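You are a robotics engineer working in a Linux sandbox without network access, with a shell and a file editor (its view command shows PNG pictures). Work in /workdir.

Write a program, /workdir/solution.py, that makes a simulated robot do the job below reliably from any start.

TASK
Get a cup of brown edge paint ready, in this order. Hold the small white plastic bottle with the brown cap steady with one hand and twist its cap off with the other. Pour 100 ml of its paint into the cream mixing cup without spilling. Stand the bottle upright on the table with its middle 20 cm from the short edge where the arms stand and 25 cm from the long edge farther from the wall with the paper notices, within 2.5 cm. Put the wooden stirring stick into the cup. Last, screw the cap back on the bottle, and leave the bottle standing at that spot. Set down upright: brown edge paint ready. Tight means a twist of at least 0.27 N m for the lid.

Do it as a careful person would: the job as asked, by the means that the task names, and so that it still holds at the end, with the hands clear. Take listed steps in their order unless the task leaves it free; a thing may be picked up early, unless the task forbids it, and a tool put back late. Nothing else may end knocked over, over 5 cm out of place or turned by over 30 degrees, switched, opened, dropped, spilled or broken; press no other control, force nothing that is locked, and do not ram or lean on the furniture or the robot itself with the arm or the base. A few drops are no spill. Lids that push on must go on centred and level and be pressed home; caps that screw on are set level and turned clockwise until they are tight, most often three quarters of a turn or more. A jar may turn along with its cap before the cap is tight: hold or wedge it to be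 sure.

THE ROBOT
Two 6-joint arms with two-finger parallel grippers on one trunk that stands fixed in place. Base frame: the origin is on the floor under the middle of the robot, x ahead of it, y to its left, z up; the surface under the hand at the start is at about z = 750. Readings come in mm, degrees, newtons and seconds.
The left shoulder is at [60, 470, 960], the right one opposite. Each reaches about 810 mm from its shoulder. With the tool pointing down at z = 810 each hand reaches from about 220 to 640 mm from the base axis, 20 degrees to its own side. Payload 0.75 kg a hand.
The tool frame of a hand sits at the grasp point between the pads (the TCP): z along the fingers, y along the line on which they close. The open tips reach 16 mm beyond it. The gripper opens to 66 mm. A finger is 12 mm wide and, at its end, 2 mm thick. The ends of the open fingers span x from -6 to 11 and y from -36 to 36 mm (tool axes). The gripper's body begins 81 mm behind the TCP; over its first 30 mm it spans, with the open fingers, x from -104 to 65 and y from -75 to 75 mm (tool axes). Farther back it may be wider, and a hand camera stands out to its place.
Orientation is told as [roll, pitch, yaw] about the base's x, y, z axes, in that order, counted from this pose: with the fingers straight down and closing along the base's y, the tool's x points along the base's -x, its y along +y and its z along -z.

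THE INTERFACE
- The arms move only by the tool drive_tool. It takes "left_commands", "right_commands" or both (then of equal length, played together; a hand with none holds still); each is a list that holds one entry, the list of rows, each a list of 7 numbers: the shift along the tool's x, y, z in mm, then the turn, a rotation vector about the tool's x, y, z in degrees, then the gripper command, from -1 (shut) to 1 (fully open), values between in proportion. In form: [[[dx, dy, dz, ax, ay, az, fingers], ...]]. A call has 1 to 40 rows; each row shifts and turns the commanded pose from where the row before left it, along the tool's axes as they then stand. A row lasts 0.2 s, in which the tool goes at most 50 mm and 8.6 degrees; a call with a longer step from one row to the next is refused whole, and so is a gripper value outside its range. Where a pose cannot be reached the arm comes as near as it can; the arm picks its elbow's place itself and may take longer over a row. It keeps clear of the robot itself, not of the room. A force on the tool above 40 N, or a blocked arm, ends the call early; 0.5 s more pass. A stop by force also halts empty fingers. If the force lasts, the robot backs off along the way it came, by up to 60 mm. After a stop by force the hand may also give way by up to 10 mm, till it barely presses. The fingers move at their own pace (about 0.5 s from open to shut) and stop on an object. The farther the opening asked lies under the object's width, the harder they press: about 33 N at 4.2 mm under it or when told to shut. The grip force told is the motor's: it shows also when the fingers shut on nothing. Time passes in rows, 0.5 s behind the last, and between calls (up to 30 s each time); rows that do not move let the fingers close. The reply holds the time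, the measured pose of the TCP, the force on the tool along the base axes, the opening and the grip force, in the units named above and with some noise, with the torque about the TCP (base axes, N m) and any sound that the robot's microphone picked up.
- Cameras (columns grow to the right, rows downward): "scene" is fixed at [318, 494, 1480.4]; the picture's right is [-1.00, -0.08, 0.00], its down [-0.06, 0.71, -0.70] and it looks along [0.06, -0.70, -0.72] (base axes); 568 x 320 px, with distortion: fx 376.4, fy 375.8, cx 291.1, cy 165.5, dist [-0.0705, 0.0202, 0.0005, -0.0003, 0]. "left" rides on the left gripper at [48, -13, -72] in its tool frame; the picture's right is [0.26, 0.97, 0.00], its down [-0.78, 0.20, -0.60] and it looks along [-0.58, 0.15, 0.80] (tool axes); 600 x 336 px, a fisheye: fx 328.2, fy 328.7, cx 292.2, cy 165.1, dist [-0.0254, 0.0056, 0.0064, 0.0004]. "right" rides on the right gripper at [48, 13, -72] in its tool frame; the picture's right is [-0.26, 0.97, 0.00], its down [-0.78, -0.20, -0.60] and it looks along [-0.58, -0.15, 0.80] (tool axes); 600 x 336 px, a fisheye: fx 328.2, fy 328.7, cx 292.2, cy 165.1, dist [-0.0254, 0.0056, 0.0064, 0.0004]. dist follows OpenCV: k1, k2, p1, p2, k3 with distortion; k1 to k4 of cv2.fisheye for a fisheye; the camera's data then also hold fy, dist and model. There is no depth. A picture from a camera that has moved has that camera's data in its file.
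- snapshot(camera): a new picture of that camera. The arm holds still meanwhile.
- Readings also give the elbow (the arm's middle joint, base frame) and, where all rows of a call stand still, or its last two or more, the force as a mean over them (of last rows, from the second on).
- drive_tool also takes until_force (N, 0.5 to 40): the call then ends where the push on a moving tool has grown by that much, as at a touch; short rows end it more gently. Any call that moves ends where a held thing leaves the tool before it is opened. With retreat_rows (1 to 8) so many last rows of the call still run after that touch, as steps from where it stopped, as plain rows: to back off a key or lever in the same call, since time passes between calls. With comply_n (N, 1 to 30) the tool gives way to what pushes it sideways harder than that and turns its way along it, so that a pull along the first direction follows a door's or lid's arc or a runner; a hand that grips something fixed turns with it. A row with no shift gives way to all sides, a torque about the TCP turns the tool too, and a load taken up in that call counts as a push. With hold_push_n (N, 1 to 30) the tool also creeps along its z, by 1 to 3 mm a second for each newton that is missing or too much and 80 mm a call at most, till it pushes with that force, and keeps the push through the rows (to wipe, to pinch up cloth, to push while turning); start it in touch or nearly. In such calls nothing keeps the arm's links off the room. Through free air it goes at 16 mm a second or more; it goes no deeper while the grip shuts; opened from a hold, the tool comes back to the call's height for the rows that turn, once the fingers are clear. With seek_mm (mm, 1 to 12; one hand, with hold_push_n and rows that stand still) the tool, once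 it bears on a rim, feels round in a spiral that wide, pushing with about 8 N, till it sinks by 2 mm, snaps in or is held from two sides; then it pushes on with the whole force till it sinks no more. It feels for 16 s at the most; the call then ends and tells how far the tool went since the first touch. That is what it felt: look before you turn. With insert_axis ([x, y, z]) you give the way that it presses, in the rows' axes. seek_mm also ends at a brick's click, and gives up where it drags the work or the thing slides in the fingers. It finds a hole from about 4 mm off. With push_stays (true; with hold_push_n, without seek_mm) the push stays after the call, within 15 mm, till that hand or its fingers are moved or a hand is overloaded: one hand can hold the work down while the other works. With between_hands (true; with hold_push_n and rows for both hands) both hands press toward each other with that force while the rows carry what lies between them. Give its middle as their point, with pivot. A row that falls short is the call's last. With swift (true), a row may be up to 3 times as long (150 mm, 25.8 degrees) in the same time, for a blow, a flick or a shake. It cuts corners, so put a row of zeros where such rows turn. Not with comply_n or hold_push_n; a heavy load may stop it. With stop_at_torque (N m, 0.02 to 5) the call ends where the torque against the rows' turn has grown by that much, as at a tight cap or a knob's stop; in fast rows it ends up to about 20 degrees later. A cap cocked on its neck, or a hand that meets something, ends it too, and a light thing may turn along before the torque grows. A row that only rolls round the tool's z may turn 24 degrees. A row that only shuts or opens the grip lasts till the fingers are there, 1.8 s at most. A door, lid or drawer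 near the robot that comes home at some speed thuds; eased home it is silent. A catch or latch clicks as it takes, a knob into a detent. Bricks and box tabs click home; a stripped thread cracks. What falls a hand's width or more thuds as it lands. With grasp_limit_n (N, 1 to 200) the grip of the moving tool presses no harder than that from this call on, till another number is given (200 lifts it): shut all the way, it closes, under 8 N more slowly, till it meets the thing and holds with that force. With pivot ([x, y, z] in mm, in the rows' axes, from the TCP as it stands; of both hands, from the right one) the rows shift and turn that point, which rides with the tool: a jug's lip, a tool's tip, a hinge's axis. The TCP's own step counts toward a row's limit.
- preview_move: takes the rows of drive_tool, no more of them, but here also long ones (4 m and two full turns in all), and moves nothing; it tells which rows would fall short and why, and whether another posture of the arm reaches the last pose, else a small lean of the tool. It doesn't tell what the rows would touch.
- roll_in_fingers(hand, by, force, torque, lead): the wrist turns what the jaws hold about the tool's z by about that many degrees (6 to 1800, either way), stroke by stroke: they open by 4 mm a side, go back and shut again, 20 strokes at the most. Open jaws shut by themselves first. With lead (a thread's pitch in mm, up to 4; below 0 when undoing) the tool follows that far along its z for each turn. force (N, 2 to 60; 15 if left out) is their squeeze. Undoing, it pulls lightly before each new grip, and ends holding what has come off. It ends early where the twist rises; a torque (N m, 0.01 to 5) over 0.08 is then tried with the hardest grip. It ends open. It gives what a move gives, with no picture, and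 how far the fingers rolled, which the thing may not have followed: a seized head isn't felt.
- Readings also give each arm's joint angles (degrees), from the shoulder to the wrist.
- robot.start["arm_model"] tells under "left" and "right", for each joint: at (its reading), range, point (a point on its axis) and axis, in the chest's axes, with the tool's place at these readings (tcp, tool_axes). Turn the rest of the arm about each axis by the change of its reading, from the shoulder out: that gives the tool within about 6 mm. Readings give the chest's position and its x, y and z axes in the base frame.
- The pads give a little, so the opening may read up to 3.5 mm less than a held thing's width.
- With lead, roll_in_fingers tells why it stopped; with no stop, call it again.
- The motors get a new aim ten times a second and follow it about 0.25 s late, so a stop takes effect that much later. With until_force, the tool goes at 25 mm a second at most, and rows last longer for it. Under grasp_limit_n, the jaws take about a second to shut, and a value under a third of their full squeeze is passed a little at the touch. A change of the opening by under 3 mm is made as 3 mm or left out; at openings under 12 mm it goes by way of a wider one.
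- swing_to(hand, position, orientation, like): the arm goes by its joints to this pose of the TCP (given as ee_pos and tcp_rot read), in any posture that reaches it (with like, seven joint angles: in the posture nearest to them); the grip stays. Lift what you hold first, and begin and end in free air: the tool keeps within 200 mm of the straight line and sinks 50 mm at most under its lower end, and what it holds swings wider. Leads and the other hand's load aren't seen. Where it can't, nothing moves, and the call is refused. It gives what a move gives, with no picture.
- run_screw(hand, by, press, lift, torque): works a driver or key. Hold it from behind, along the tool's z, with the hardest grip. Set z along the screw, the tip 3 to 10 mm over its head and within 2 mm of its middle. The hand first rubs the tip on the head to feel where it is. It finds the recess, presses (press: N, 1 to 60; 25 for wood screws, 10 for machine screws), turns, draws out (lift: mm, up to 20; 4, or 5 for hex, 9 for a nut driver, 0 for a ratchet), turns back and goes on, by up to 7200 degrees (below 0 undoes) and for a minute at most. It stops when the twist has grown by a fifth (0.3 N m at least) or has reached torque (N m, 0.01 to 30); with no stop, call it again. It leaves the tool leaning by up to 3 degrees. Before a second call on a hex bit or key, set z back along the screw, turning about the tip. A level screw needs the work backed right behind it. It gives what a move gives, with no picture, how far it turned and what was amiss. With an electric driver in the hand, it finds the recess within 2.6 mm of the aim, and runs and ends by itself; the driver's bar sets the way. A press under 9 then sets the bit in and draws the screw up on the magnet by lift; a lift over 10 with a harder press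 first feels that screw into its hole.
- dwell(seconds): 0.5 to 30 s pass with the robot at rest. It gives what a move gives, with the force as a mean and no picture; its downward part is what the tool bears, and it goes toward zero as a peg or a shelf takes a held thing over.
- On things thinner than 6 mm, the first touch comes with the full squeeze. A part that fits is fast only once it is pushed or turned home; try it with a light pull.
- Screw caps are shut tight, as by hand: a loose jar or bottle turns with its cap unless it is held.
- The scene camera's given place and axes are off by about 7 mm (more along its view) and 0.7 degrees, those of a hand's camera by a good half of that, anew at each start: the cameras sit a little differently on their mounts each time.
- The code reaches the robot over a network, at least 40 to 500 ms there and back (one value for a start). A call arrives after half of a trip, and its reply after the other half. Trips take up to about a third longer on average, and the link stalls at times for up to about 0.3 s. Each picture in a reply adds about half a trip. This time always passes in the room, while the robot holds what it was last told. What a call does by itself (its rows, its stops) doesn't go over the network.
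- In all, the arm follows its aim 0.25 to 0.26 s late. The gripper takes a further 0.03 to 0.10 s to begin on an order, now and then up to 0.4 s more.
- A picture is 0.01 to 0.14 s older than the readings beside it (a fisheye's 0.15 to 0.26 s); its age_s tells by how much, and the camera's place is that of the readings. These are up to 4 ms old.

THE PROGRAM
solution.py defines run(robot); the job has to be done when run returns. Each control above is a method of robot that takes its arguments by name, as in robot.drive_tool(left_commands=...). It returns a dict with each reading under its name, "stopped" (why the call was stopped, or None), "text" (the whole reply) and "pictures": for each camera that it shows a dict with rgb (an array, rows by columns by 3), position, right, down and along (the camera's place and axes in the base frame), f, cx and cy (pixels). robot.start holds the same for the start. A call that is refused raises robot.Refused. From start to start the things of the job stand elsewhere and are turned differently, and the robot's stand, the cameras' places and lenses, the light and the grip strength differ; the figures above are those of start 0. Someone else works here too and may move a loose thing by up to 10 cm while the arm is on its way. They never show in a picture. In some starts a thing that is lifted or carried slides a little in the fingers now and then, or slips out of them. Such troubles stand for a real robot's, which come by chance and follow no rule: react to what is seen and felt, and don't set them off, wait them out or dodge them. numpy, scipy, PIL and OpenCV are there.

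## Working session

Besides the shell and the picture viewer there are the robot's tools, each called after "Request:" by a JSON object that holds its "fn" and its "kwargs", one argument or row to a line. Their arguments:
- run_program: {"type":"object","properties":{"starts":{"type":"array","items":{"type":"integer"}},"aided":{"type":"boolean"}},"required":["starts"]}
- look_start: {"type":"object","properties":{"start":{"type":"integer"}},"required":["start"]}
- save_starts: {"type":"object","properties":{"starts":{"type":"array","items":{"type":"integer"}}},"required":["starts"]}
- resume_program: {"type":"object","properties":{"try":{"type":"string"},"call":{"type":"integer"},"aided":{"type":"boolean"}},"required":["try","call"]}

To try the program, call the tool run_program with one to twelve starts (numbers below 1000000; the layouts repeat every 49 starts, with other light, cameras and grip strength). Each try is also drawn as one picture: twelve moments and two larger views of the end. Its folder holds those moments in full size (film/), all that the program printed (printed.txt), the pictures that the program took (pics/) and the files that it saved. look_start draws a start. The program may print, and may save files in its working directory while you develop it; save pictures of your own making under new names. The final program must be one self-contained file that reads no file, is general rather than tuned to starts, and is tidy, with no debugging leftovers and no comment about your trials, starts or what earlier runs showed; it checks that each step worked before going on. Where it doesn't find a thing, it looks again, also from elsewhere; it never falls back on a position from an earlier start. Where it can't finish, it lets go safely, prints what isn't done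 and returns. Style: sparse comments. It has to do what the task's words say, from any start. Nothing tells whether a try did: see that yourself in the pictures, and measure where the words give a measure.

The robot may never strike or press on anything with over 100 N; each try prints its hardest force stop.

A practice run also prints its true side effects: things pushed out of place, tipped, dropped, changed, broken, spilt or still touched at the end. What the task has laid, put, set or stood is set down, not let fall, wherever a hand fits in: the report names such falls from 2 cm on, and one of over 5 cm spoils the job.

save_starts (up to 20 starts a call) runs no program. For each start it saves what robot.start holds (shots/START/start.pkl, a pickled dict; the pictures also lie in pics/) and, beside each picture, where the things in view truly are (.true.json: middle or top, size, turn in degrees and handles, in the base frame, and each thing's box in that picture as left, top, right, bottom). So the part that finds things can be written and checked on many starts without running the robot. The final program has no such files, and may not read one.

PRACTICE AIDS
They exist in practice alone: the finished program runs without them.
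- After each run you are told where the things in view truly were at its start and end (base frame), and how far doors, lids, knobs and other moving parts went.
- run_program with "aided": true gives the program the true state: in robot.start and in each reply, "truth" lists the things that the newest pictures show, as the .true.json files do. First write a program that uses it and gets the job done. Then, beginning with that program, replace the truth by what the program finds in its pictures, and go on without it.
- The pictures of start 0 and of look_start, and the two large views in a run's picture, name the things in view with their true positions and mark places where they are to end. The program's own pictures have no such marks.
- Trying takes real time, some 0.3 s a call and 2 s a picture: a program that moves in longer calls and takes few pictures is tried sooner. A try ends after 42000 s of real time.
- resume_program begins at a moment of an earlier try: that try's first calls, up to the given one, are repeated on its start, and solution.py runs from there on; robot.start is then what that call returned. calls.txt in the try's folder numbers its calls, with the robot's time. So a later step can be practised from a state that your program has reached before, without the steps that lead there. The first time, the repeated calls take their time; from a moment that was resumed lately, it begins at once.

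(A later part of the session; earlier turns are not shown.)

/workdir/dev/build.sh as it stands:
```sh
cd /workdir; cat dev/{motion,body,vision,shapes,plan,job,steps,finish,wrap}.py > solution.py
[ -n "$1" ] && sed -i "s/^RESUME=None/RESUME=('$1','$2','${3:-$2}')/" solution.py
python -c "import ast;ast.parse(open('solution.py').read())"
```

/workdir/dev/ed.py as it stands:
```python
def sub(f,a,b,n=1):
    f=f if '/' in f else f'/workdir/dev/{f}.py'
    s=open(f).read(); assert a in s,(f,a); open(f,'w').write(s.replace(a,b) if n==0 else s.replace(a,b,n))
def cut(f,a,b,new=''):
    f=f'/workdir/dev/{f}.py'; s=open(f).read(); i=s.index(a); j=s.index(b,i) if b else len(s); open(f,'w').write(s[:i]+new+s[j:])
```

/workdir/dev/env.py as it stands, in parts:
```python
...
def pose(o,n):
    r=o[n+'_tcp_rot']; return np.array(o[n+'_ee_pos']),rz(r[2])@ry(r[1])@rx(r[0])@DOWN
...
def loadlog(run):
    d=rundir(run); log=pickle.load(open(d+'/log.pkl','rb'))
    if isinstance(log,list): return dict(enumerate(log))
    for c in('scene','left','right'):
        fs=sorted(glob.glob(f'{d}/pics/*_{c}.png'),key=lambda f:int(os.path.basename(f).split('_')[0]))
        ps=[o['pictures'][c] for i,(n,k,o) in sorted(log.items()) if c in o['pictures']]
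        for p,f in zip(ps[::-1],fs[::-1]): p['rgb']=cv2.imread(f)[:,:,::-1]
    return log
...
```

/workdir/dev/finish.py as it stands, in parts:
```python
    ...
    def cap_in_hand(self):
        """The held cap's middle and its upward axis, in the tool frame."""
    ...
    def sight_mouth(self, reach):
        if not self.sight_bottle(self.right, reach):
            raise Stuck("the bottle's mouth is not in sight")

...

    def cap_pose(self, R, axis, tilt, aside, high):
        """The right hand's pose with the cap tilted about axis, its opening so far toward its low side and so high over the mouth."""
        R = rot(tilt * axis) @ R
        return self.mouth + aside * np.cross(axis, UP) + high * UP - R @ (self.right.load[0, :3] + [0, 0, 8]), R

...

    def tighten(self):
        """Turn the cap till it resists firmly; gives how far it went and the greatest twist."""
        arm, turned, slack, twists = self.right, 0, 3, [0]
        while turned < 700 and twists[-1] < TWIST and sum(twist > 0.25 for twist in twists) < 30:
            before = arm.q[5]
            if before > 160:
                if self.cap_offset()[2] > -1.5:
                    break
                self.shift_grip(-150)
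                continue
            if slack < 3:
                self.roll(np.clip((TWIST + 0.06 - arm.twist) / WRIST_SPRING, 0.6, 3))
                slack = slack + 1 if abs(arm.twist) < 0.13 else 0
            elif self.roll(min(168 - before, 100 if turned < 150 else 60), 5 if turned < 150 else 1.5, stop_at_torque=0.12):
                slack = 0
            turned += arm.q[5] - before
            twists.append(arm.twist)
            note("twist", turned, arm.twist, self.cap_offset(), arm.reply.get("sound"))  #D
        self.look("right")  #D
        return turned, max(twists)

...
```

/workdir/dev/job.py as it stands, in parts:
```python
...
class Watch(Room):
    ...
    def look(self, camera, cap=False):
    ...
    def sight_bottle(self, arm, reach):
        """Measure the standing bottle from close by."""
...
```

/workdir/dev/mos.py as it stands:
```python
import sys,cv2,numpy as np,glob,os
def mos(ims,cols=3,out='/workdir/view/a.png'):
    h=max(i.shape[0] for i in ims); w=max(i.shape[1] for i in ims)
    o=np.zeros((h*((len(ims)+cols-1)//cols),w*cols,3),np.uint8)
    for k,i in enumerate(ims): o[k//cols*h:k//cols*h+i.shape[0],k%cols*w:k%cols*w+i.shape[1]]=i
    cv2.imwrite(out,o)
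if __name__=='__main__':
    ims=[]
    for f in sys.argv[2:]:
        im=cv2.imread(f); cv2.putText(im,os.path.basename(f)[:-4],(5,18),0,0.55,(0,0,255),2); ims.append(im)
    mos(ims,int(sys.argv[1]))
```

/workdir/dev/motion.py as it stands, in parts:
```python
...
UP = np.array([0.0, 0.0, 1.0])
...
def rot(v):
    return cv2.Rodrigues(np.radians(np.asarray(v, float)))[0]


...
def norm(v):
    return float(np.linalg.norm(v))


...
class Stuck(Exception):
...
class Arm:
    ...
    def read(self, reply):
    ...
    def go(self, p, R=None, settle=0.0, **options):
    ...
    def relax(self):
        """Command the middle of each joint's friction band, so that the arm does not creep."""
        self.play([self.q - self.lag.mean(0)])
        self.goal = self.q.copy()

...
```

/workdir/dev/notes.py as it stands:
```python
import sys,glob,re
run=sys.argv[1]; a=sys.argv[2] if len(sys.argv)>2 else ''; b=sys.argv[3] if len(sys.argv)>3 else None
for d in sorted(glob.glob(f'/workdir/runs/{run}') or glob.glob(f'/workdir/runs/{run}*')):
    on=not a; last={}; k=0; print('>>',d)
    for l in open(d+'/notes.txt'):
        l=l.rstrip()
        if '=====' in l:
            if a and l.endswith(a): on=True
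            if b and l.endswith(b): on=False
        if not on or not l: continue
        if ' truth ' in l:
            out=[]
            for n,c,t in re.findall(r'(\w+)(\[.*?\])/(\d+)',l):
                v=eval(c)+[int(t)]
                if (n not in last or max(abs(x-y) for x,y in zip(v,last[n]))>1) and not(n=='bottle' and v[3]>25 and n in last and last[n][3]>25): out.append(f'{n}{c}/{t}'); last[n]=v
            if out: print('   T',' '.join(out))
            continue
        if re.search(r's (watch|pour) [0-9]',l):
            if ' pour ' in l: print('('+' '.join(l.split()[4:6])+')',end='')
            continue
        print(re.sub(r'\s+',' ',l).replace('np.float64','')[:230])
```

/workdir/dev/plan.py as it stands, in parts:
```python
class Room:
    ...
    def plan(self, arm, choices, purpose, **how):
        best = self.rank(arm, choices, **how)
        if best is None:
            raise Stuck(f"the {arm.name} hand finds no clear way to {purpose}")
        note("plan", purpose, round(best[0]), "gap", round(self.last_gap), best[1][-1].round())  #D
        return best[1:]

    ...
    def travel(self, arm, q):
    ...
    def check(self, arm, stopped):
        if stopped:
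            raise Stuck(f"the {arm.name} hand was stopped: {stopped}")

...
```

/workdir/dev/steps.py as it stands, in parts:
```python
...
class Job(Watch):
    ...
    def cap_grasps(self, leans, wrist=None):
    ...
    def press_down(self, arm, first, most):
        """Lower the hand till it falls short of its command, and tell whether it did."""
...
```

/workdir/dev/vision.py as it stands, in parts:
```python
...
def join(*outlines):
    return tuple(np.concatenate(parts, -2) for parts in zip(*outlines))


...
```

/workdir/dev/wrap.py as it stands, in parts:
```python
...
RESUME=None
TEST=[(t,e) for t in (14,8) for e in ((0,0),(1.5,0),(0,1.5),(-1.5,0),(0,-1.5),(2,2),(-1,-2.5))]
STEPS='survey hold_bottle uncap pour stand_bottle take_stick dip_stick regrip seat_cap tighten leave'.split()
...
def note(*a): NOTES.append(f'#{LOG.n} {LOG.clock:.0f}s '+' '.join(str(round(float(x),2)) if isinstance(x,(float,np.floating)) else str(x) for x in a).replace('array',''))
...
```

View /workdir/view/a.png

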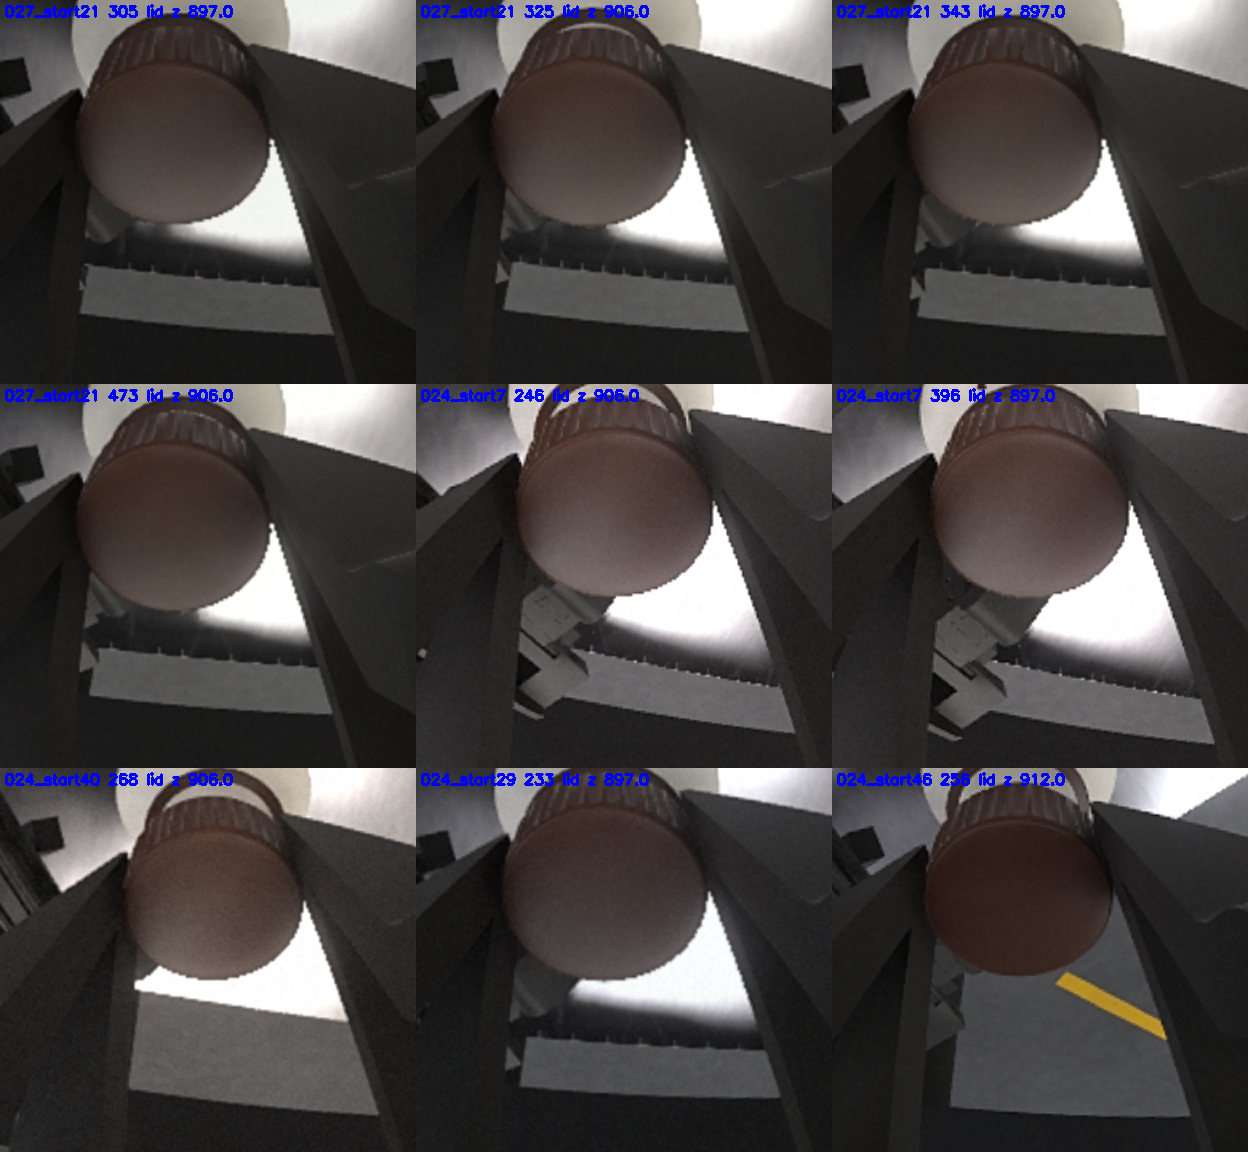

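```bash
cd /workdir/dev; python - <<'E'
from ed import *
cut('finish','    def cap_pose(self','    def tighten','''    def cap_pose(self, R, axis, tilt, aside, high, along=0):
        """The right hand's pose with the cap tilted about axis, its opening so far toward its low side and so high over the mouth."""
        R = rot(tilt * axis) @ R
        return self.mouth + aside * np.cross(axis, UP) + high * UP + along * axis - R @ (self.right.load[0, :3] + [0, 0, 8]), R

    def seat_cap(self):
        arm = self.right
        path, R = self.plan(arm, self.cap_grasps((0,), -160), "the bottle's mouth", touching=("bottle", "arm"))
        self.travel(arm, path[0])
        self.cap_in_hand()
        self.sight_mouth(36)
        axis = R[:, 0] * np.sign(np.cross(R[:, 0], UP) @ (arm.shoulder - self.left.shoulder))
        for tilt, err in TEST:
            self.press_down(self.left, 6, 20)
            self.check(arm, arm.go(*self.cap_pose(R, axis, tilt, 2, 22), speed=8, settle=1.0))
            self.cap_in_hand()
            self.sight_bottle(arm, 10)
            self.mouth = self.mouth + err[0] * np.cross(axis, UP) + err[1] * axis
            self.check(arm, arm.go(*self.cap_pose(R, axis, tilt, 2.5, 8), speed=4, settle=0.7))
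            out = []
            for at in ((tilt, 2.5, -3), (tilt, -2, -4.5, 2.5), (tilt, -3.5, -5.5, -2.5), (tilt, -5, -6), (0, -4, -7.5), (0, 0, -15)):
                self.check(arm, arm.go(*self.cap_pose(R, axis, *at), speed=2, turn=1.5, free=False))
                d = arm.p + arm.R @ (arm.load[0, :3] + [0, 0, 8]) - self.mouth
                out.append(np.array([d @ np.cross(axis, UP), d @ axis, d[2]]).round(1))
            note("try", tilt, err, *out, arm.force.round(), arm.reply.get("sound"))  #D
            self.look("right")  #D
            arm.relax()
            self.check(arm, arm.go(arm.p + 24 * UP, speed=4, free=False))
        raise Stuck("test over")

''')
sub('wrap',"TEST=[(t,e) for t in (14,8) for e in ((0,0),(1.5,0),(0,1.5),(-1.5,0),(0,-1.5),(2,2),(-1,-2.5))]","TEST=[(t,e) for e in ((0,0),(1.5,0),(0,1.5),(-1.5,0),(0,-1.5),(1.5,1.5),(-1.5,-1.5)) for t in (15,9)]")
E
cd ..; bash dev/build.sh 024_start7 seat_cap
```

```text
(no output)
```

Request:
{"fn": "resume_program", "kwargs": {
  "try": "024_start7",
  "call": 223,
  "aided": true
}}

```text
start 7: the program ran to its end; ended at 341 s after 18 calls; force stops 0; side effects: brown bottle is still touched; brown bottle/cap is still touched; picture: runs/028_start7/film.png
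truly, at the start (base frame, mm): brown paint bottle middle [301.0, -144.0, 824.0], turned 167.0 degrees; mixing cup middle [484.0, 10.0, 795.0], turned -48.0 degrees; steel table top [830.0, -220.0, 750.0], turned -90.0 degrees; stirring stick middle [345.0, 10.0, 752.0], turned 158.0 degrees; lid middle [301.0, -144.0, 893.0], turned 167.0 degrees; leather tab middle [378.0, -317.0, 761.0], turned 74.0 degrees; leather tab middle [385.0, -340.0, 763.0], turned 6.0 degrees; leather tab middle [408.0, -299.0, 758.0], turned -36.0 degrees; leather tab middle [409.0, -277.0, 757.0], turned 5.0 degrees; leather tab middle [388.0, -325.0, 759.0], turned -56.0 degrees; leather tab middle [382.0, -270.0, 754.0], turned 33.0 degrees; leather tab middle [419.0, -258.0, 758.0], turned 1.0 degrees; leather tab middle [362.0, -342.0, 761.0], turned -64.0 degrees; leather tab middle [416.0, -268.0, 756.0], turned -33.0 degrees; leather tab middle [414.0, -295.0, 757.0], turned 11.0 degrees; leather tab middle [370.0, -275.0, 752.0], turned 75.0 degrees
truly, at the end (base frame, mm): brown paint bottle middle [404.0, -93.0, 824.0], turned -156.0 degrees; mixing cup middle [484.0, 10.0, 795.0], turned -48.0 degrees; stirring stick middle [488.0, 26.0, 819.0], turned 74.0 degrees; lid middle [406.0, -96.0, 910.0], turned 121.0 degrees; leather tab middle [399.0, -224.0, 751.0], turned -45.0 degrees; leather tab middle [426.0, -253.0, 753.0], turned 3.0 degrees; leather tab middle [419.0, -258.0, 758.0], turned 1.0 degrees; leather tab middle [462.0, -256.0, 752.0], turned 7.0 degrees; leather tab middle [416.0, -268.0, 756.0], turned -33.0 degrees; leather tab middle [435.0, -264.0, 751.0], turned -13.0 degrees; leather tab middle [461.0, -260.0, 756.0], turned 33.0 degrees; leather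 tab middle [382.0, -270.0, 754.0], turned 33.0 degrees; leather tab middle [472.0, -260.0, 758.0], turned -68.0 degrees; leather tab middle [408.0, -271.0, 752.0], turned 15.0 degrees; leather tab middle [445.0, -270.0, 758.0], turned -39.0 degrees; leather tab middle [416.0, -274.0, 754.0], turned 3.0 degrees
truly, parts that move: pink paint box flap turns from 0 (shut) to 115 (open) degrees: -0 at the start, -0 to -0 on the way, -0 at the end; pink box roller turns from 0 (shut) to 360 (open) degrees: 0 at the start, 0 to 0 on the way, 0 at the end
seat_cap 223; FAILED Stuck('the right hand cannot reach [410. -96. 908.]')
```

```bash
cd /workdir/dev; cat > tries.sh <<'E'
r=$(ls ../runs | tail -1);  python notes.py $r | grep -E " try |T .*(/[0-9]$|bottle)|Stuck|STOP|False" | sed 's/^#[0-9]* [0-9]*s //' | cut -c1-190 | head -70
E
bash tries.sh; cd ..; bash dev/build.sh 024_start2 seat_cap
```

```text
   T bottle[403, -90, 824]/0 cup[484, 10, 795]/0 stick[488, 26, 819]/121 lid[402, -94, 962]/1
   T bottle[404, -93, 824]/0 lid[404, -94, 928]/15
 self.check(arm, arm.go(*self.cap_pose(R, axis, *at), speed=2, turn=1.5, free=False))
 raise Stuck(f"the {self.name} hand cannot reach {np.round(p)}")
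<run_path>.Stuck: the right hand cannot reach [410. -96. 908.]
```

Request:
{"fn": "resume_program", "kwargs": {
  "try": "024_start2",
  "call": 220,
  "aided": true
}}

```text
start 2: the program ran to its end; ended at 877 s after 325 calls; force stops 0; side effects: brown bottle is still touched; brown bottle/cap is still touched; picture: runs/029_start2/film.png
truly, at the start (base frame, mm): brown paint bottle middle [449.0, -83.0, 824.0], turned -132.0 degrees; mixing cup middle [411.0, 148.0, 795.0], turned -147.0 degrees; steel table top [830.0, -170.0, 750.0], turned -90.0 degrees; stirring stick middle [254.0, 102.0, 752.0], turned -39.0 degrees; lid middle [449.0, -83.0, 893.0], turned -132.0 degrees; leather tab middle [339.0, -222.0, 751.0], turned -40.0 degrees; leather tab middle [347.0, -236.0, 753.0], turned -79.0 degrees; leather tab middle [382.0, -220.0, 754.0], turned 33.0 degrees; leather tab middle [370.0, -225.0, 752.0], turned 75.0 degrees; leather tab middle [399.0, -174.0, 751.0], turned -45.0 degrees; leather tab middle [419.0, -208.0, 758.0], turned 1.0 degrees; leather tab middle [378.0, -267.0, 761.0], turned 74.0 degrees; leather tab middle [409.0, -227.0, 757.0], turned 5.0 degrees; leather tab middle [416.0, -218.0, 756.0], turned -33.0 degrees; leather tab middle [270.0, -247.0, 751.0], turned -68.0 degrees; leather tab middle [365.0, -248.0, 751.0], turned -96.0 degrees
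truly, at the end (base frame, mm): brown paint bottle middle [411.0, -67.0, 827.0], turned -129.0 degrees; mixing cup middle [411.0, 148.0, 795.0], turned -147.0 degrees; steel table top [830.0, -170.0, 750.0], turned -90.0 degrees; stirring stick middle [423.0, 160.0, 819.0], turned 46.0 degrees; lid middle [405.0, -63.0, 916.0], turned -173.0 degrees; leather tab middle [399.0, -174.0, 751.0], turned -45.0 degrees; leather tab middle [426.0, -203.0, 753.0], turned 3.0 degrees; leather tab middle [419.0, -208.0, 758.0], turned 1.0 degrees; leather tab middle [462.0, -206.0, 752.0], turned 7.0 degrees; leather tab middle [416.0, -218.0, 756.0], turned -33.0 degrees; leather tab middle [461.0, -210.0, 756.0], turned 33.0 degrees; leather tab middle [435.0, -214.0, 751.0], turned -13.0 degrees; leather tab middle [472.0, -210.0, 758.0], turned -68.0 degrees; leather tab middle [445.0, -220.0, 758.0], turned -39.0 degrees; leather tab middle [408.0, -221.0, 752.0], turned 15.0 degrees; leather tab middle [382.0, -220.0, 754.0], turned 33.0 degrees
truly, parts that move: pink paint box flap turns from 0 (shut) to 115 (open) degrees: -0 at the start, -0 to -0 on the way, -0 at the end; pink box roller turns from 0 (shut) to 360 (open) degrees: 0 at the start, 0 to 0 on the way, 0 at the end
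seat_cap 220; FAILED Stuck('test over')
```

```bash
cd /workdir/dev; bash tries.sh
```

```text
   T bottle[402, -44, 826]/0 cup[411, 148, 795]/0 stick[423, 160, 819]/58 lid[404, -44, 973]/1
   T bottle[403, -44, 824]/0 lid[402, -49, 927]/15
try 15 (0, 0) [ 2. 0.4 -1.2] [-0.1 2.7 -4.9] [-0.7 -0.3 -2.4] [-1.6 1. -4.7] [-1.2 1.2 -8.3] [-1.2 0.9 -8.2] [17. 23. 3.] None
   T lid[402, -43, 897]/1
   T lid[404, -47, 928]/8
try 9 (0, 0) [1.7 0.3 1.6] [-1. 2. -6.3] [-1.2 -0.8 -5.9] [-1.4 0.2 -6.3] [-2.8 1.4 -7.6] [-2.7 0.7 -7.6] [17. 26. 4.] None
   T bottle[403, -44, 825]/2 lid[402, -43, 897]/2
   T bottle[405, -46, 824]/0 lid[404, -48, 926]/13
try 15 (1.5, 0) [2.3 0.2 0.1] [ 0. 4. -0.8] [-1.5 -2.4 -3.5] [-2. 1. -5.1] [-4.2 1.1 -7.7] [-4.5 -0.3 -7.5] [16. 25. 4.] None
   T bottle[405, -46, 825]/3 lid[402, -44, 897]/3
   T bottle[405, -48, 825]/1 lid[407, -49, 924]/6
try 9 (1.5, 0) [ 2.4 0.9 -2.6] [-2.2 2.8 -4.7] [-1.6 -1.9 -3. ] [-3. 0.4 -5.6] [-2.7 1.2 -8.2] [ -3.4 -0.7 -11.2] [17. 26. 2.] None
   T lid[401, -46, 898]/2
   T bottle[405, -50, 825]/1 lid[406, -53, 931]/12
try 15 (0, 1.5) [ 2.4 -0.5 -3.8] [ 0.1 2.5 -3.9] [ 0.3 -3.7 -7.4] [-0.5 -0.1 -5.6] [-1.3 0.1 -7.1] [ -1.6 -1.4 -10.9] [16. 26. 5.] None
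   T bottle[405, -49, 825]/3 lid[402, -46, 897]/3
   T bottle[405, -51, 825]/2 lid[406, -50, 933]/6
try 9 (0, 1.5) [ 1.9 1. -0.8] [-0. 2.6 -5. ] [ 0.2 -1.8 -6.6] [-0.8 0.3 -6.2] [-2.6 1. -8.2] [-2.2 -0.5 -7.9] [16. 23. 6.] None
   T bottle[406, -50, 825]/4 lid[403, -47, 898]/4
   T bottle[406, -52, 825]/3 lid[405, -53, 922]/11
try 15 (-1.5, 0) [ 1.8 -0.6 -5.2] [ 0.9 2.8 -5. ] [ 1.2 -0.5 -5. ] [ 0.5 2.4 -5. ] [-0.6 1.5 -9.3] [-0.5 0.1 -9.2] [16. 23. 6.] None
   T lid[402, -48, 898]/4
   T bottle[408, -54, 825]/2 lid[403, -51, 928]/5
try 9 (-1.5, 0) [ 2.3 -0.1 -2.5] [ 0.8 1.2 -5. ] [ 0.9 -1.6 -5.6] [-0.1 -0.1 -5.4] [-0.1 -0.7 -8.7] [ -0.4 -0.5 -11.1] [18. 24. 4.] None
   T bottle[408, -53, 825]/4 lid[404, -50, 898]/4
   T bottle[410, -56, 825]/2 lid[405, -53, 928]/11
try 15 (0, -1.5) [ 3.1 0.2 -1.1] [-0.2 2.5 -6.6] [ 0. -1. -6.5] [-0.5 0.3 -7.4] [ -1.4 0.2 -10.1] [ -1.5 -0.2 -12.4] [16. 23. 4.] None
   T bottle[409, -56, 825]/4 lid[406, -53, 898]/4
   T bottle[411, -58, 825]/2 lid[407, -57, 930]/5
try 9 (0, -1.5) [ 2. 0.9 -0.9] [-0.3 2.4 -8.3] [ 0.7 -1.8 -8.9] [-0.2 0.4 -8.4] [ -0.3 0.2 -10.6] [ -0.5 -0.3 -12.1] [14. 18. 3.] None
   T bottle[410, -58, 825]/4 lid[407, -55, 897]/3
   T bottle[412, -60, 825]/2 lid[408, -60, 926]/11
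try 15 (1.5, 1.5) [ 3.3 -0.8 -3.5] [ 2. 1.6 -3.1] [-1.1 -3.2 -9. ] [-1.7 -0.3 -8.8] [ -4.3 -2.5 -13.2] [ -4.2 -2.8 -13.1] [16. 25. 5.] None
   T bottle[413, -60, 825]/4 lid[409, -55, 898]/4
   T bottle[411, -62, 826]/4 lid[415, -62, 931]/5
try 9 (1.5, 1.5) [ 0.6 -1.9 -3.3] [-1. 0.7 -9.1] [ -0.8 -3. -10. ] [ -1. -2. -10.2] [ -1.2 -1.7 -11.7] [ -0.9 -1.9 -13.2] [16. 23. 6.] None
   T lid[409, -58, 898]/4
   T bottle[412, -64, 825]/2 lid[411, -62, 926]/11
try 15 (-1.5, -1.5) [ 4.2 -0.2 -4.8] [ 2.6 1. -8.3] [ 2.6 -2.1 -8.1] [ 2.1 -0.1 -8.1] [ -0.4 -1.3 -13.1] [ -0.3 -1.6 -13. ] [17. 23. 3.] None
   T bottle[411, -64, 825]/4 lid[407, -60, 898]/4
   T bottle[412, -66, 825]/4 lid[409, -63, 928]/5
try 9 (-1.5, -1.5) [ 4.2 1.6 -1.2] [ 2.7 1.3 -10. ] [ 3.2 -1.9 -9.9] [ 2.3 0.5 -9.8] [ 0.5 -0.3 -12.6] [ 0.7 -1.1 -12.7] [18. 22. 4.] None
   T bottle[411, -66, 826]/6 lid[406, -61, 898]/6
 raise Stuck("test over")
<run_path>.Stuck: test over
```

```bash
cd /workdir/dev; python notes.py 024_start20 hold_bottle | cut -c1-170 | head -60; cat > jumps.py <<'E'
PARTS=['motion']; exec(open('/workdir/dev/env.py').read())
NAMES={'brown paint bottle':'bottle','lid':'lid','mixing cup':'cup','stirring stick':'stick'}
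for d in sorted(glob.glob(f'/workdir/runs/{sys.argv[1]}*')):
    log=pickle.load(open(d+'/log.pkl','rb')); last={}; o0=log[0][2]; out=[]
    for i,(n,k,o) in sorted(log.items()):
        if 'left_ee_pos' in o: o0=o
        if not o['pictures']: continue
        for t in o.get('truth',[]):
            nm=NAMES.get(t['name'])
            if not nm: continue
            c=np.array(t['centre']); holder=None
            for h in('left','right'):
                p,R=pose(o0,h)
                if o0[h+'_gripper_force']>10 and o0[h+'_grip_width']>5 and norm(c-p)<(100 if nm!='cup' else 0): holder=h if holder is None or nm=='lid' else holder
            if holder: p,R=pose(o0,holder); rel=(c-p)@R
            else: rel=c
            if nm in last:
                h0,r0,i0=last[nm]
                if h0==holder and norm(rel-r0)>(9 if holder else 6) and not(nm=='lid' and holder!='right'): out.append(f'{nm}@{i0}-{i} {holder or ""}{(rel-r0).round()}')
            last[nm]=holder,rel,i
    print(os.path.basename(d),'; '.join(out)[:600])
E
python jumps.py 024
```

```text
>> /workdir/runs/024_start20
#27 77s ===== hold_bottle
   T bottle[565, -102, 824]/0 cup[570, 101, 795]/0 stick[299, -2, 752]/0
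#28 77s plan the cap 36 gap 40 [ 41. 43. 60. -20. 56. 47.]
   T lid[565, -102, 893]/0
#32 89s learn scene bottle True [ 0.8 0.8 -0. 0.3 0.3] 0.1
#32 89s plan the cap 35 gap 40 [ 41. 43. 60. -20. 56. 47.]
#36 101s learn scene bottle True [0.6 0.6 0. 0.4 0.3] 0.1
#36 101s plan the cap 35 gap 40 [ 41. 43. 60. -20. 56. 47.]
#40 112s learn scene bottle True [0.5 0.5 0. 0.4 0.3] 0.1
#40 112s plan the cap 35 gap 40 [ 41. 43. 60. -20. 56. 47.]
#44 124s learn scene bottle True [ 0.5 0.4 -0. 0.3 0.2] 0.1
#44 124s plan the cap 35 gap 40 [ 41. 43. 60. -20. 56. 47.]
#48 135s learn scene bottle True [0.3 0.4 0. 0.4 0.3] 0.0
#48 135s plan the cap 35 gap 40 [ 41. 43. 60. -20. 56. 47.]
#52 147s learn scene bottle True [0.3 0.4 0. 0.4 0.3] 0.0
#52 147s Traceback (most recent call last):
 File "solution.py", line 1799, in run
 r=getattr(job,step)()
 File "solution.py", line 1333, in hold_bottle
 self.carry_by_cap(self.work_spot())
 ~~~~~~~~~~~~~~~~~^^^^^^^^^^^^^^^^^^
 File "solution.py", line 1322, in carry_by_cap
 self.reach_cap((0, 15, 30, 45))
 ~~~~~~~~~~~~~~^^^^^^^^^^^^^^^^^
 File "solution.py", line 1268, in reach_cap
 raise Stuck("the cap could not be reached")
<run_path>.Stuck: the cap could not be reached
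#52 147s cpu 11.8
024_start1 bottle@159-162 left[16.  0.  1.]; stick@199-201 left[ -0. -10.  -1.]
024_start17 lid@89-93 right[ 3. 11. -3.]; bottle@95-100 left[ 9. -5.  0.]; bottle@164-167 left[-25.   2.  -2.]; stick@210-212 left[  3.  13. -10.]; lid@243-246 right[-8. -8. -1.]; lid@263-273 right[ 9.  8. -1.]
024_start2 bottle@94-96 left[-11.  -2.  -0.]; bottle@158-161 left[19. 12.  3.]; stick@193-195 left[ -5. -13.   9.]
024_start20 
024_start21 stick@214-231 [-17.  41.   0.]
024_start29 bottle@139-142 left[-14. -17.  -2.]; stick@173-175 left[-6. 13.  8.]
024_start38 bottle@109-111 left[-9. -0. -0.]; bottle@175-178 left[21.  8.  1.]; stick@209-211 left[ -7. -17.   9.]
024_start40 
024_start46 bottle@99-101 left[ 2. 10.  3.]; bottle@173-176 left[ 10. -13.  -1.]; lid@173-176 right[11. -6.  0.]
024_start7 
```

```bash
cd /workdir/dev; cat > d2.py <<'E'
PARTS=['motion','body','vision','shapes','plan','job','steps','finish']; exec(open('/workdir/dev/env.py').read())
log=loadlog('024_start20'); l2=loadlog('024_start46')
ims=[o['pictures'][c]['rgb'][:,:,::-1].copy() for i,(n,k,o) in sorted(log.items()) if 27<=i<=35 for c in o['pictures'] if c=='right'][:2]+[l2[i][2]['pictures']['right']['rgb'][:,:,::-1].copy() for i in (253,256)]
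mos(ims,2)
E
python d2.py
```

```text
(no output)
```

View /workdir/view/a.png

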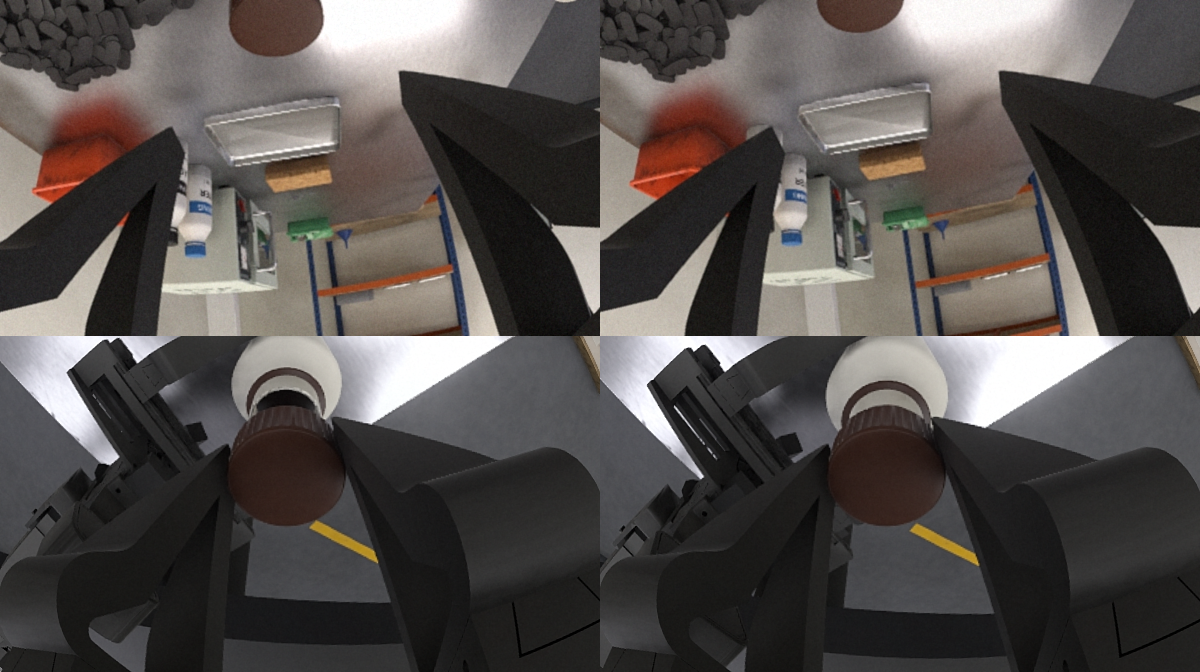

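```bash
cd /workdir/dev; cat > jumps.py <<'E'
PARTS=['motion']; exec(open('/workdir/dev/env.py').read())
NAMES={'brown paint bottle':'bottle','lid':'lid','mixing cup':'cup','stirring stick':'stick'}
class Rb: pass
for d in sorted(glob.glob(f'/workdir/runs/{sys.argv[1]}*')):
    log=pickle.load(open(d+'/log.pkl','rb')); last={}; o0=log[0][2]; out=[]
    marks=pickle.load(open(d+'/marks.pkl','rb'))
    try: st=pickle.loads(list(marks.values())[-1])[1]
    except Exception as e:
        import re
        class U(pickle.Unpickler):
            def find_class(s,m,n): return (lambda *a:None) if 'run_path' in m else super().find_class(m,n)
        import io; st=U(io.BytesIO(list(marks.values())[-1])).load()[1]
    r=Rb(); r.start=o0; arms={h:Arm(r,h) for h in('left','right')}
    for a,s in zip(arms.values(),st): a.offset=s['offset']
    for i,(n,k,o) in sorted(log.items()):
        if 'left_ee_pos' in o:
            o0=o
            for a in arms.values(): a.read(o)
        if not o['pictures']: continue
        for t in o.get('truth',[]):
            nm=NAMES.get(t['name'])
            if not nm: continue
            c=np.array(t['centre']); h=dict(lid='right',cup=None).get(nm,'left')
            holder=h if h and o0[h+'_gripper_force']>10 and o0[h+'_grip_width']>5 and norm(c-arms[h].p)<(75 if nm=='stick' else 35) else None
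            rel=(c-arms[h].p)@arms[h].R if holder else c
            if nm in last:
                h0,r0,i0=last[nm]
                if h0==holder and norm(rel-r0)>(5 if holder else 6) and not(nm=='lid' and holder!='right'): out.append(f'{nm}@{i0}-{i} {holder or ""}{(rel-r0).round()}')
            last[nm]=holder,rel,i
    print(os.path.basename(d),'; '.join(out)[:600])
E
python jumps.py 024; python jumps.py 023; for s in 7 17 1 21 46 2 29 38 40; do python notes.py 024_start$s pour take_stick | grep -E "poured|spot|down" | cut -c1-150 | tr '\n' ' '; echo; done
```

```text
024_start1 lid@281-291 right[-3. -4.  0.]
024_start17 lid@89-93 right[ 4. -6. -0.]; bottle@164-167 left[-8. -5. -1.]; stick@210-212 left[-0. 11. -6.]; lid@243-246 right[-6.  9.  1.]; lid@263-273 right[11. -9. -1.]
024_start2 stick@193-195 left[ 4. -1.  3.]
024_start20 
024_start21 bottle@60-64 [-2. 25. 15.]; bottle@64-70 [  2.  -2. -15.]; lid@199-202 right[-2. -5.  2.]; stick@214-231 [-17.  41.   0.]; stick@257-259 left[ 1. -2.  6.]
024_start29 lid@209-211 right[ 6.  1. -1.]; lid@233-243 right[-7. -2.  0.]
024_start38 bottle@61-65 left[ 2. -0. -7.]; bottle@175-178 left[ 4.  4. -0.]; stick@209-211 left[ 3. -5.  4.]; lid@273-290 right[-5.  2.  1.]
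024_start40 stick@197-199 left[ 5. -3. -3.]; lid@241-246 right[ 3. -4. -2.]
024_start46 lid@95-99 right[-7.  1.  2.]; bottle@173-176 left[6. 5. 0.]; lid@173-176 right[ 2. -7.  0.]; stick@209-211 left[10. -1.  2.]; lid@240-244 right[ 7.  6. -1.]
024_start7 stick@190-192 left[-3.  4.  1.]; lid@223-226 right[-4.  5.  1.]
023_start13 lid@154-157 right[-5.  1.  1.]; stick@183-185 left[-3. -6.  1.]; lid@213-215 right[ 5. -1.  0.]; lid@238-249 right[-1.  7.  1.]
023_start17 
023_start7 
(52 0.0)(55 0)(58 0)(61 0)(64 0)(67 0)(70 0)(72.6 0)(74.5 0)(76.3 0)(77.6 0)(78.9 0)(80.2 0)(81.3 0)(82.4 3.5)(83.5 12.5)(84.7 18.9)(85.8 30.6)(87.0 3 #163 229s down 20 [ 2.5 -0.9 -14.7] [-9. 15. 9.] #168 235s spot [405.38 -88.12 898. ] [407.79 -89.09 898.09] 
(52 0.0)(55 0)(58 0)(61 0)(64 0)(67 0)(70 0)(72.6 0)(74.5 0)(76.3 0)(77.6 0)(78.9 0)(80.2 0)(81.3 3.5)(82.4 2.0)(83.5 9.0)(84.7 18.9)(85.8 27.8)(87.0  #170 234s down 20 [ 0.1 -1.3 -14.3] [-7. 15. 12.] #175 239s spot [409.24 -86.43 898. ] [408. -87.3 897.7] 
(52 0.0)(55 0)(58 0)(61 0)(64 0)(67 0)(70 0)(72.6 0)(74.5 0)(76.3 0)(77.6 0)(78.9 0)(80.2 0)(81.3 0)(82.4 0)(83.5 0)(84.7 27.4)(85.8 39.3)(87.0 45.2)( #166 255s down 20 [ 0.4 -1.7 -15.8] [-6. 11. 11.] #171 261s spot [401.36 -85.92 898. ] [403.14 -90.59 898.02] 
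(88.2 74.4)(88.8 85.8)(89.0 92.5)(89.2 95.7)(89.5 97.7)#199 308s poured [104.15815528056034, 104.02838200630062, 104.24148248609875] #208 330s down 20 [ 0.9 -1.9 -13.8] [-9. 18. 9.] #213 336s spot [ 399.55 -137.74 898. ] [ 399.96 -142.26 898.53] 
(72.6 0)(74.5 0)(76.3 0)(77.6 0)(78.9 0)(80.2 0)(81.3 0)(82.4 0)(83.5 4.1)(84.7 11.8)(85.8 16.8)(87.0 26.7)(88.2 36.7)(89.5 48.6)(90.8 58.7)(91.6 68.3 #181 242s down 20 [ 0.6 -1.9 -13.7] [-10. 12. 9.] #186 248s spot [554.7 -56.88 898. ] [554.97 -58.25 897.86] 
(52 0.0)(55 0)(58 0)(61 0)(64 0)(67 0)(70 0)(72.6 0)(74.5 0)(76.3 0)(77.6 0)(78.9 0)(80.2 0)(81.3 0)(82.4 17.8)(83.5 27.0)(84.7 37.8)(85.8 47.8)(87.0  #168 292s down 20 [ -0. -2.9 -14.2] [-6. 12. 12.] #173 298s spot [402.74 -40.47 898. ] [405.02 -44.1 897.66] 
(52 0.0)(55 0)(58 0)(61 0)(64 0)(67 0)(70 0)(72.6 0)(74.5 0)(76.3 0)(77.6 0)(78.9 0)(80.2 1.1)(81.3 0)(82.4 5.2)(83.5 12.4)(84.7 23.3)(85.8 33.4)(87.0 #148 208s down 20 [ 0.7 -1.1 -13.5] [-6. 14. 10.] #153 214s spot [ 397.96 -139.02 898. ] [ 399.43 -141.95 898.12] 
(52 0.0)(55 0)(58 0)(61 0)(64 0)(67 0)(70 0)(72.6 0)(74.5 0)(76.3 0)(77.6 0)(78.9 0)(80.2 0)(81.3 0)(82.4 10.7)(83.5 8.7)(84.7 6.7)(85.8 28.5)(87.0 40 #185 254s down 20 [ 1.8 -2.1 -14.9] [-7. 12. 13.] #190 259s spot [396.38 -40.43 898. ] [396.39 -37.54 897.21] 
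(77.6 0)(78.9 0)(80.2 0)(81.3 0)(82.4 0)(83.5 3.1)(84.7 7.0)(85.8 20.8)(87.0 21.5)(88.2 41.6)(89.5 44.6)(90.8 51.9)(92.1 63.8)(93.0 80.8)(93.3 83.2)(9 #174 240s down 20 [ 0.2 -2.1 -13.4] [-8. 10. 12.] #179 246s spot [446.51 -43.76 898. ] [445.26 -43.26 897.59] 
```

```bash
cd /workdir/dev; cat > d2.py <<'E'
PARTS=['motion','body','vision','shapes','plan','job','steps','finish']; exec(open('/workdir/dev/env.py').read())
ims=[]
for run,ids in (('024_start17',(47,95,167,210)),('024_start38',(63,111,178,211)),('024_start46',(52,101,176,211))):
    log=loadlog(run)
    for i in ids:
        j=min((j for j in log if 'left' in log[j][2]['pictures']),key=lambda j:abs(j-i))
        im=log[j][2]['pictures']['left']['rgb'][:,:,::-1].copy(); cv2.putText(im,f"{run} {j}",(4,16),0,.5,(255,0,0),2); ims.append(cv2.resize(im,None,fx=.66,fy=.66,interpolation=cv2.INTER_AREA))
mos(ims,4)
E
python d2.py
```

```text
(no output)
```

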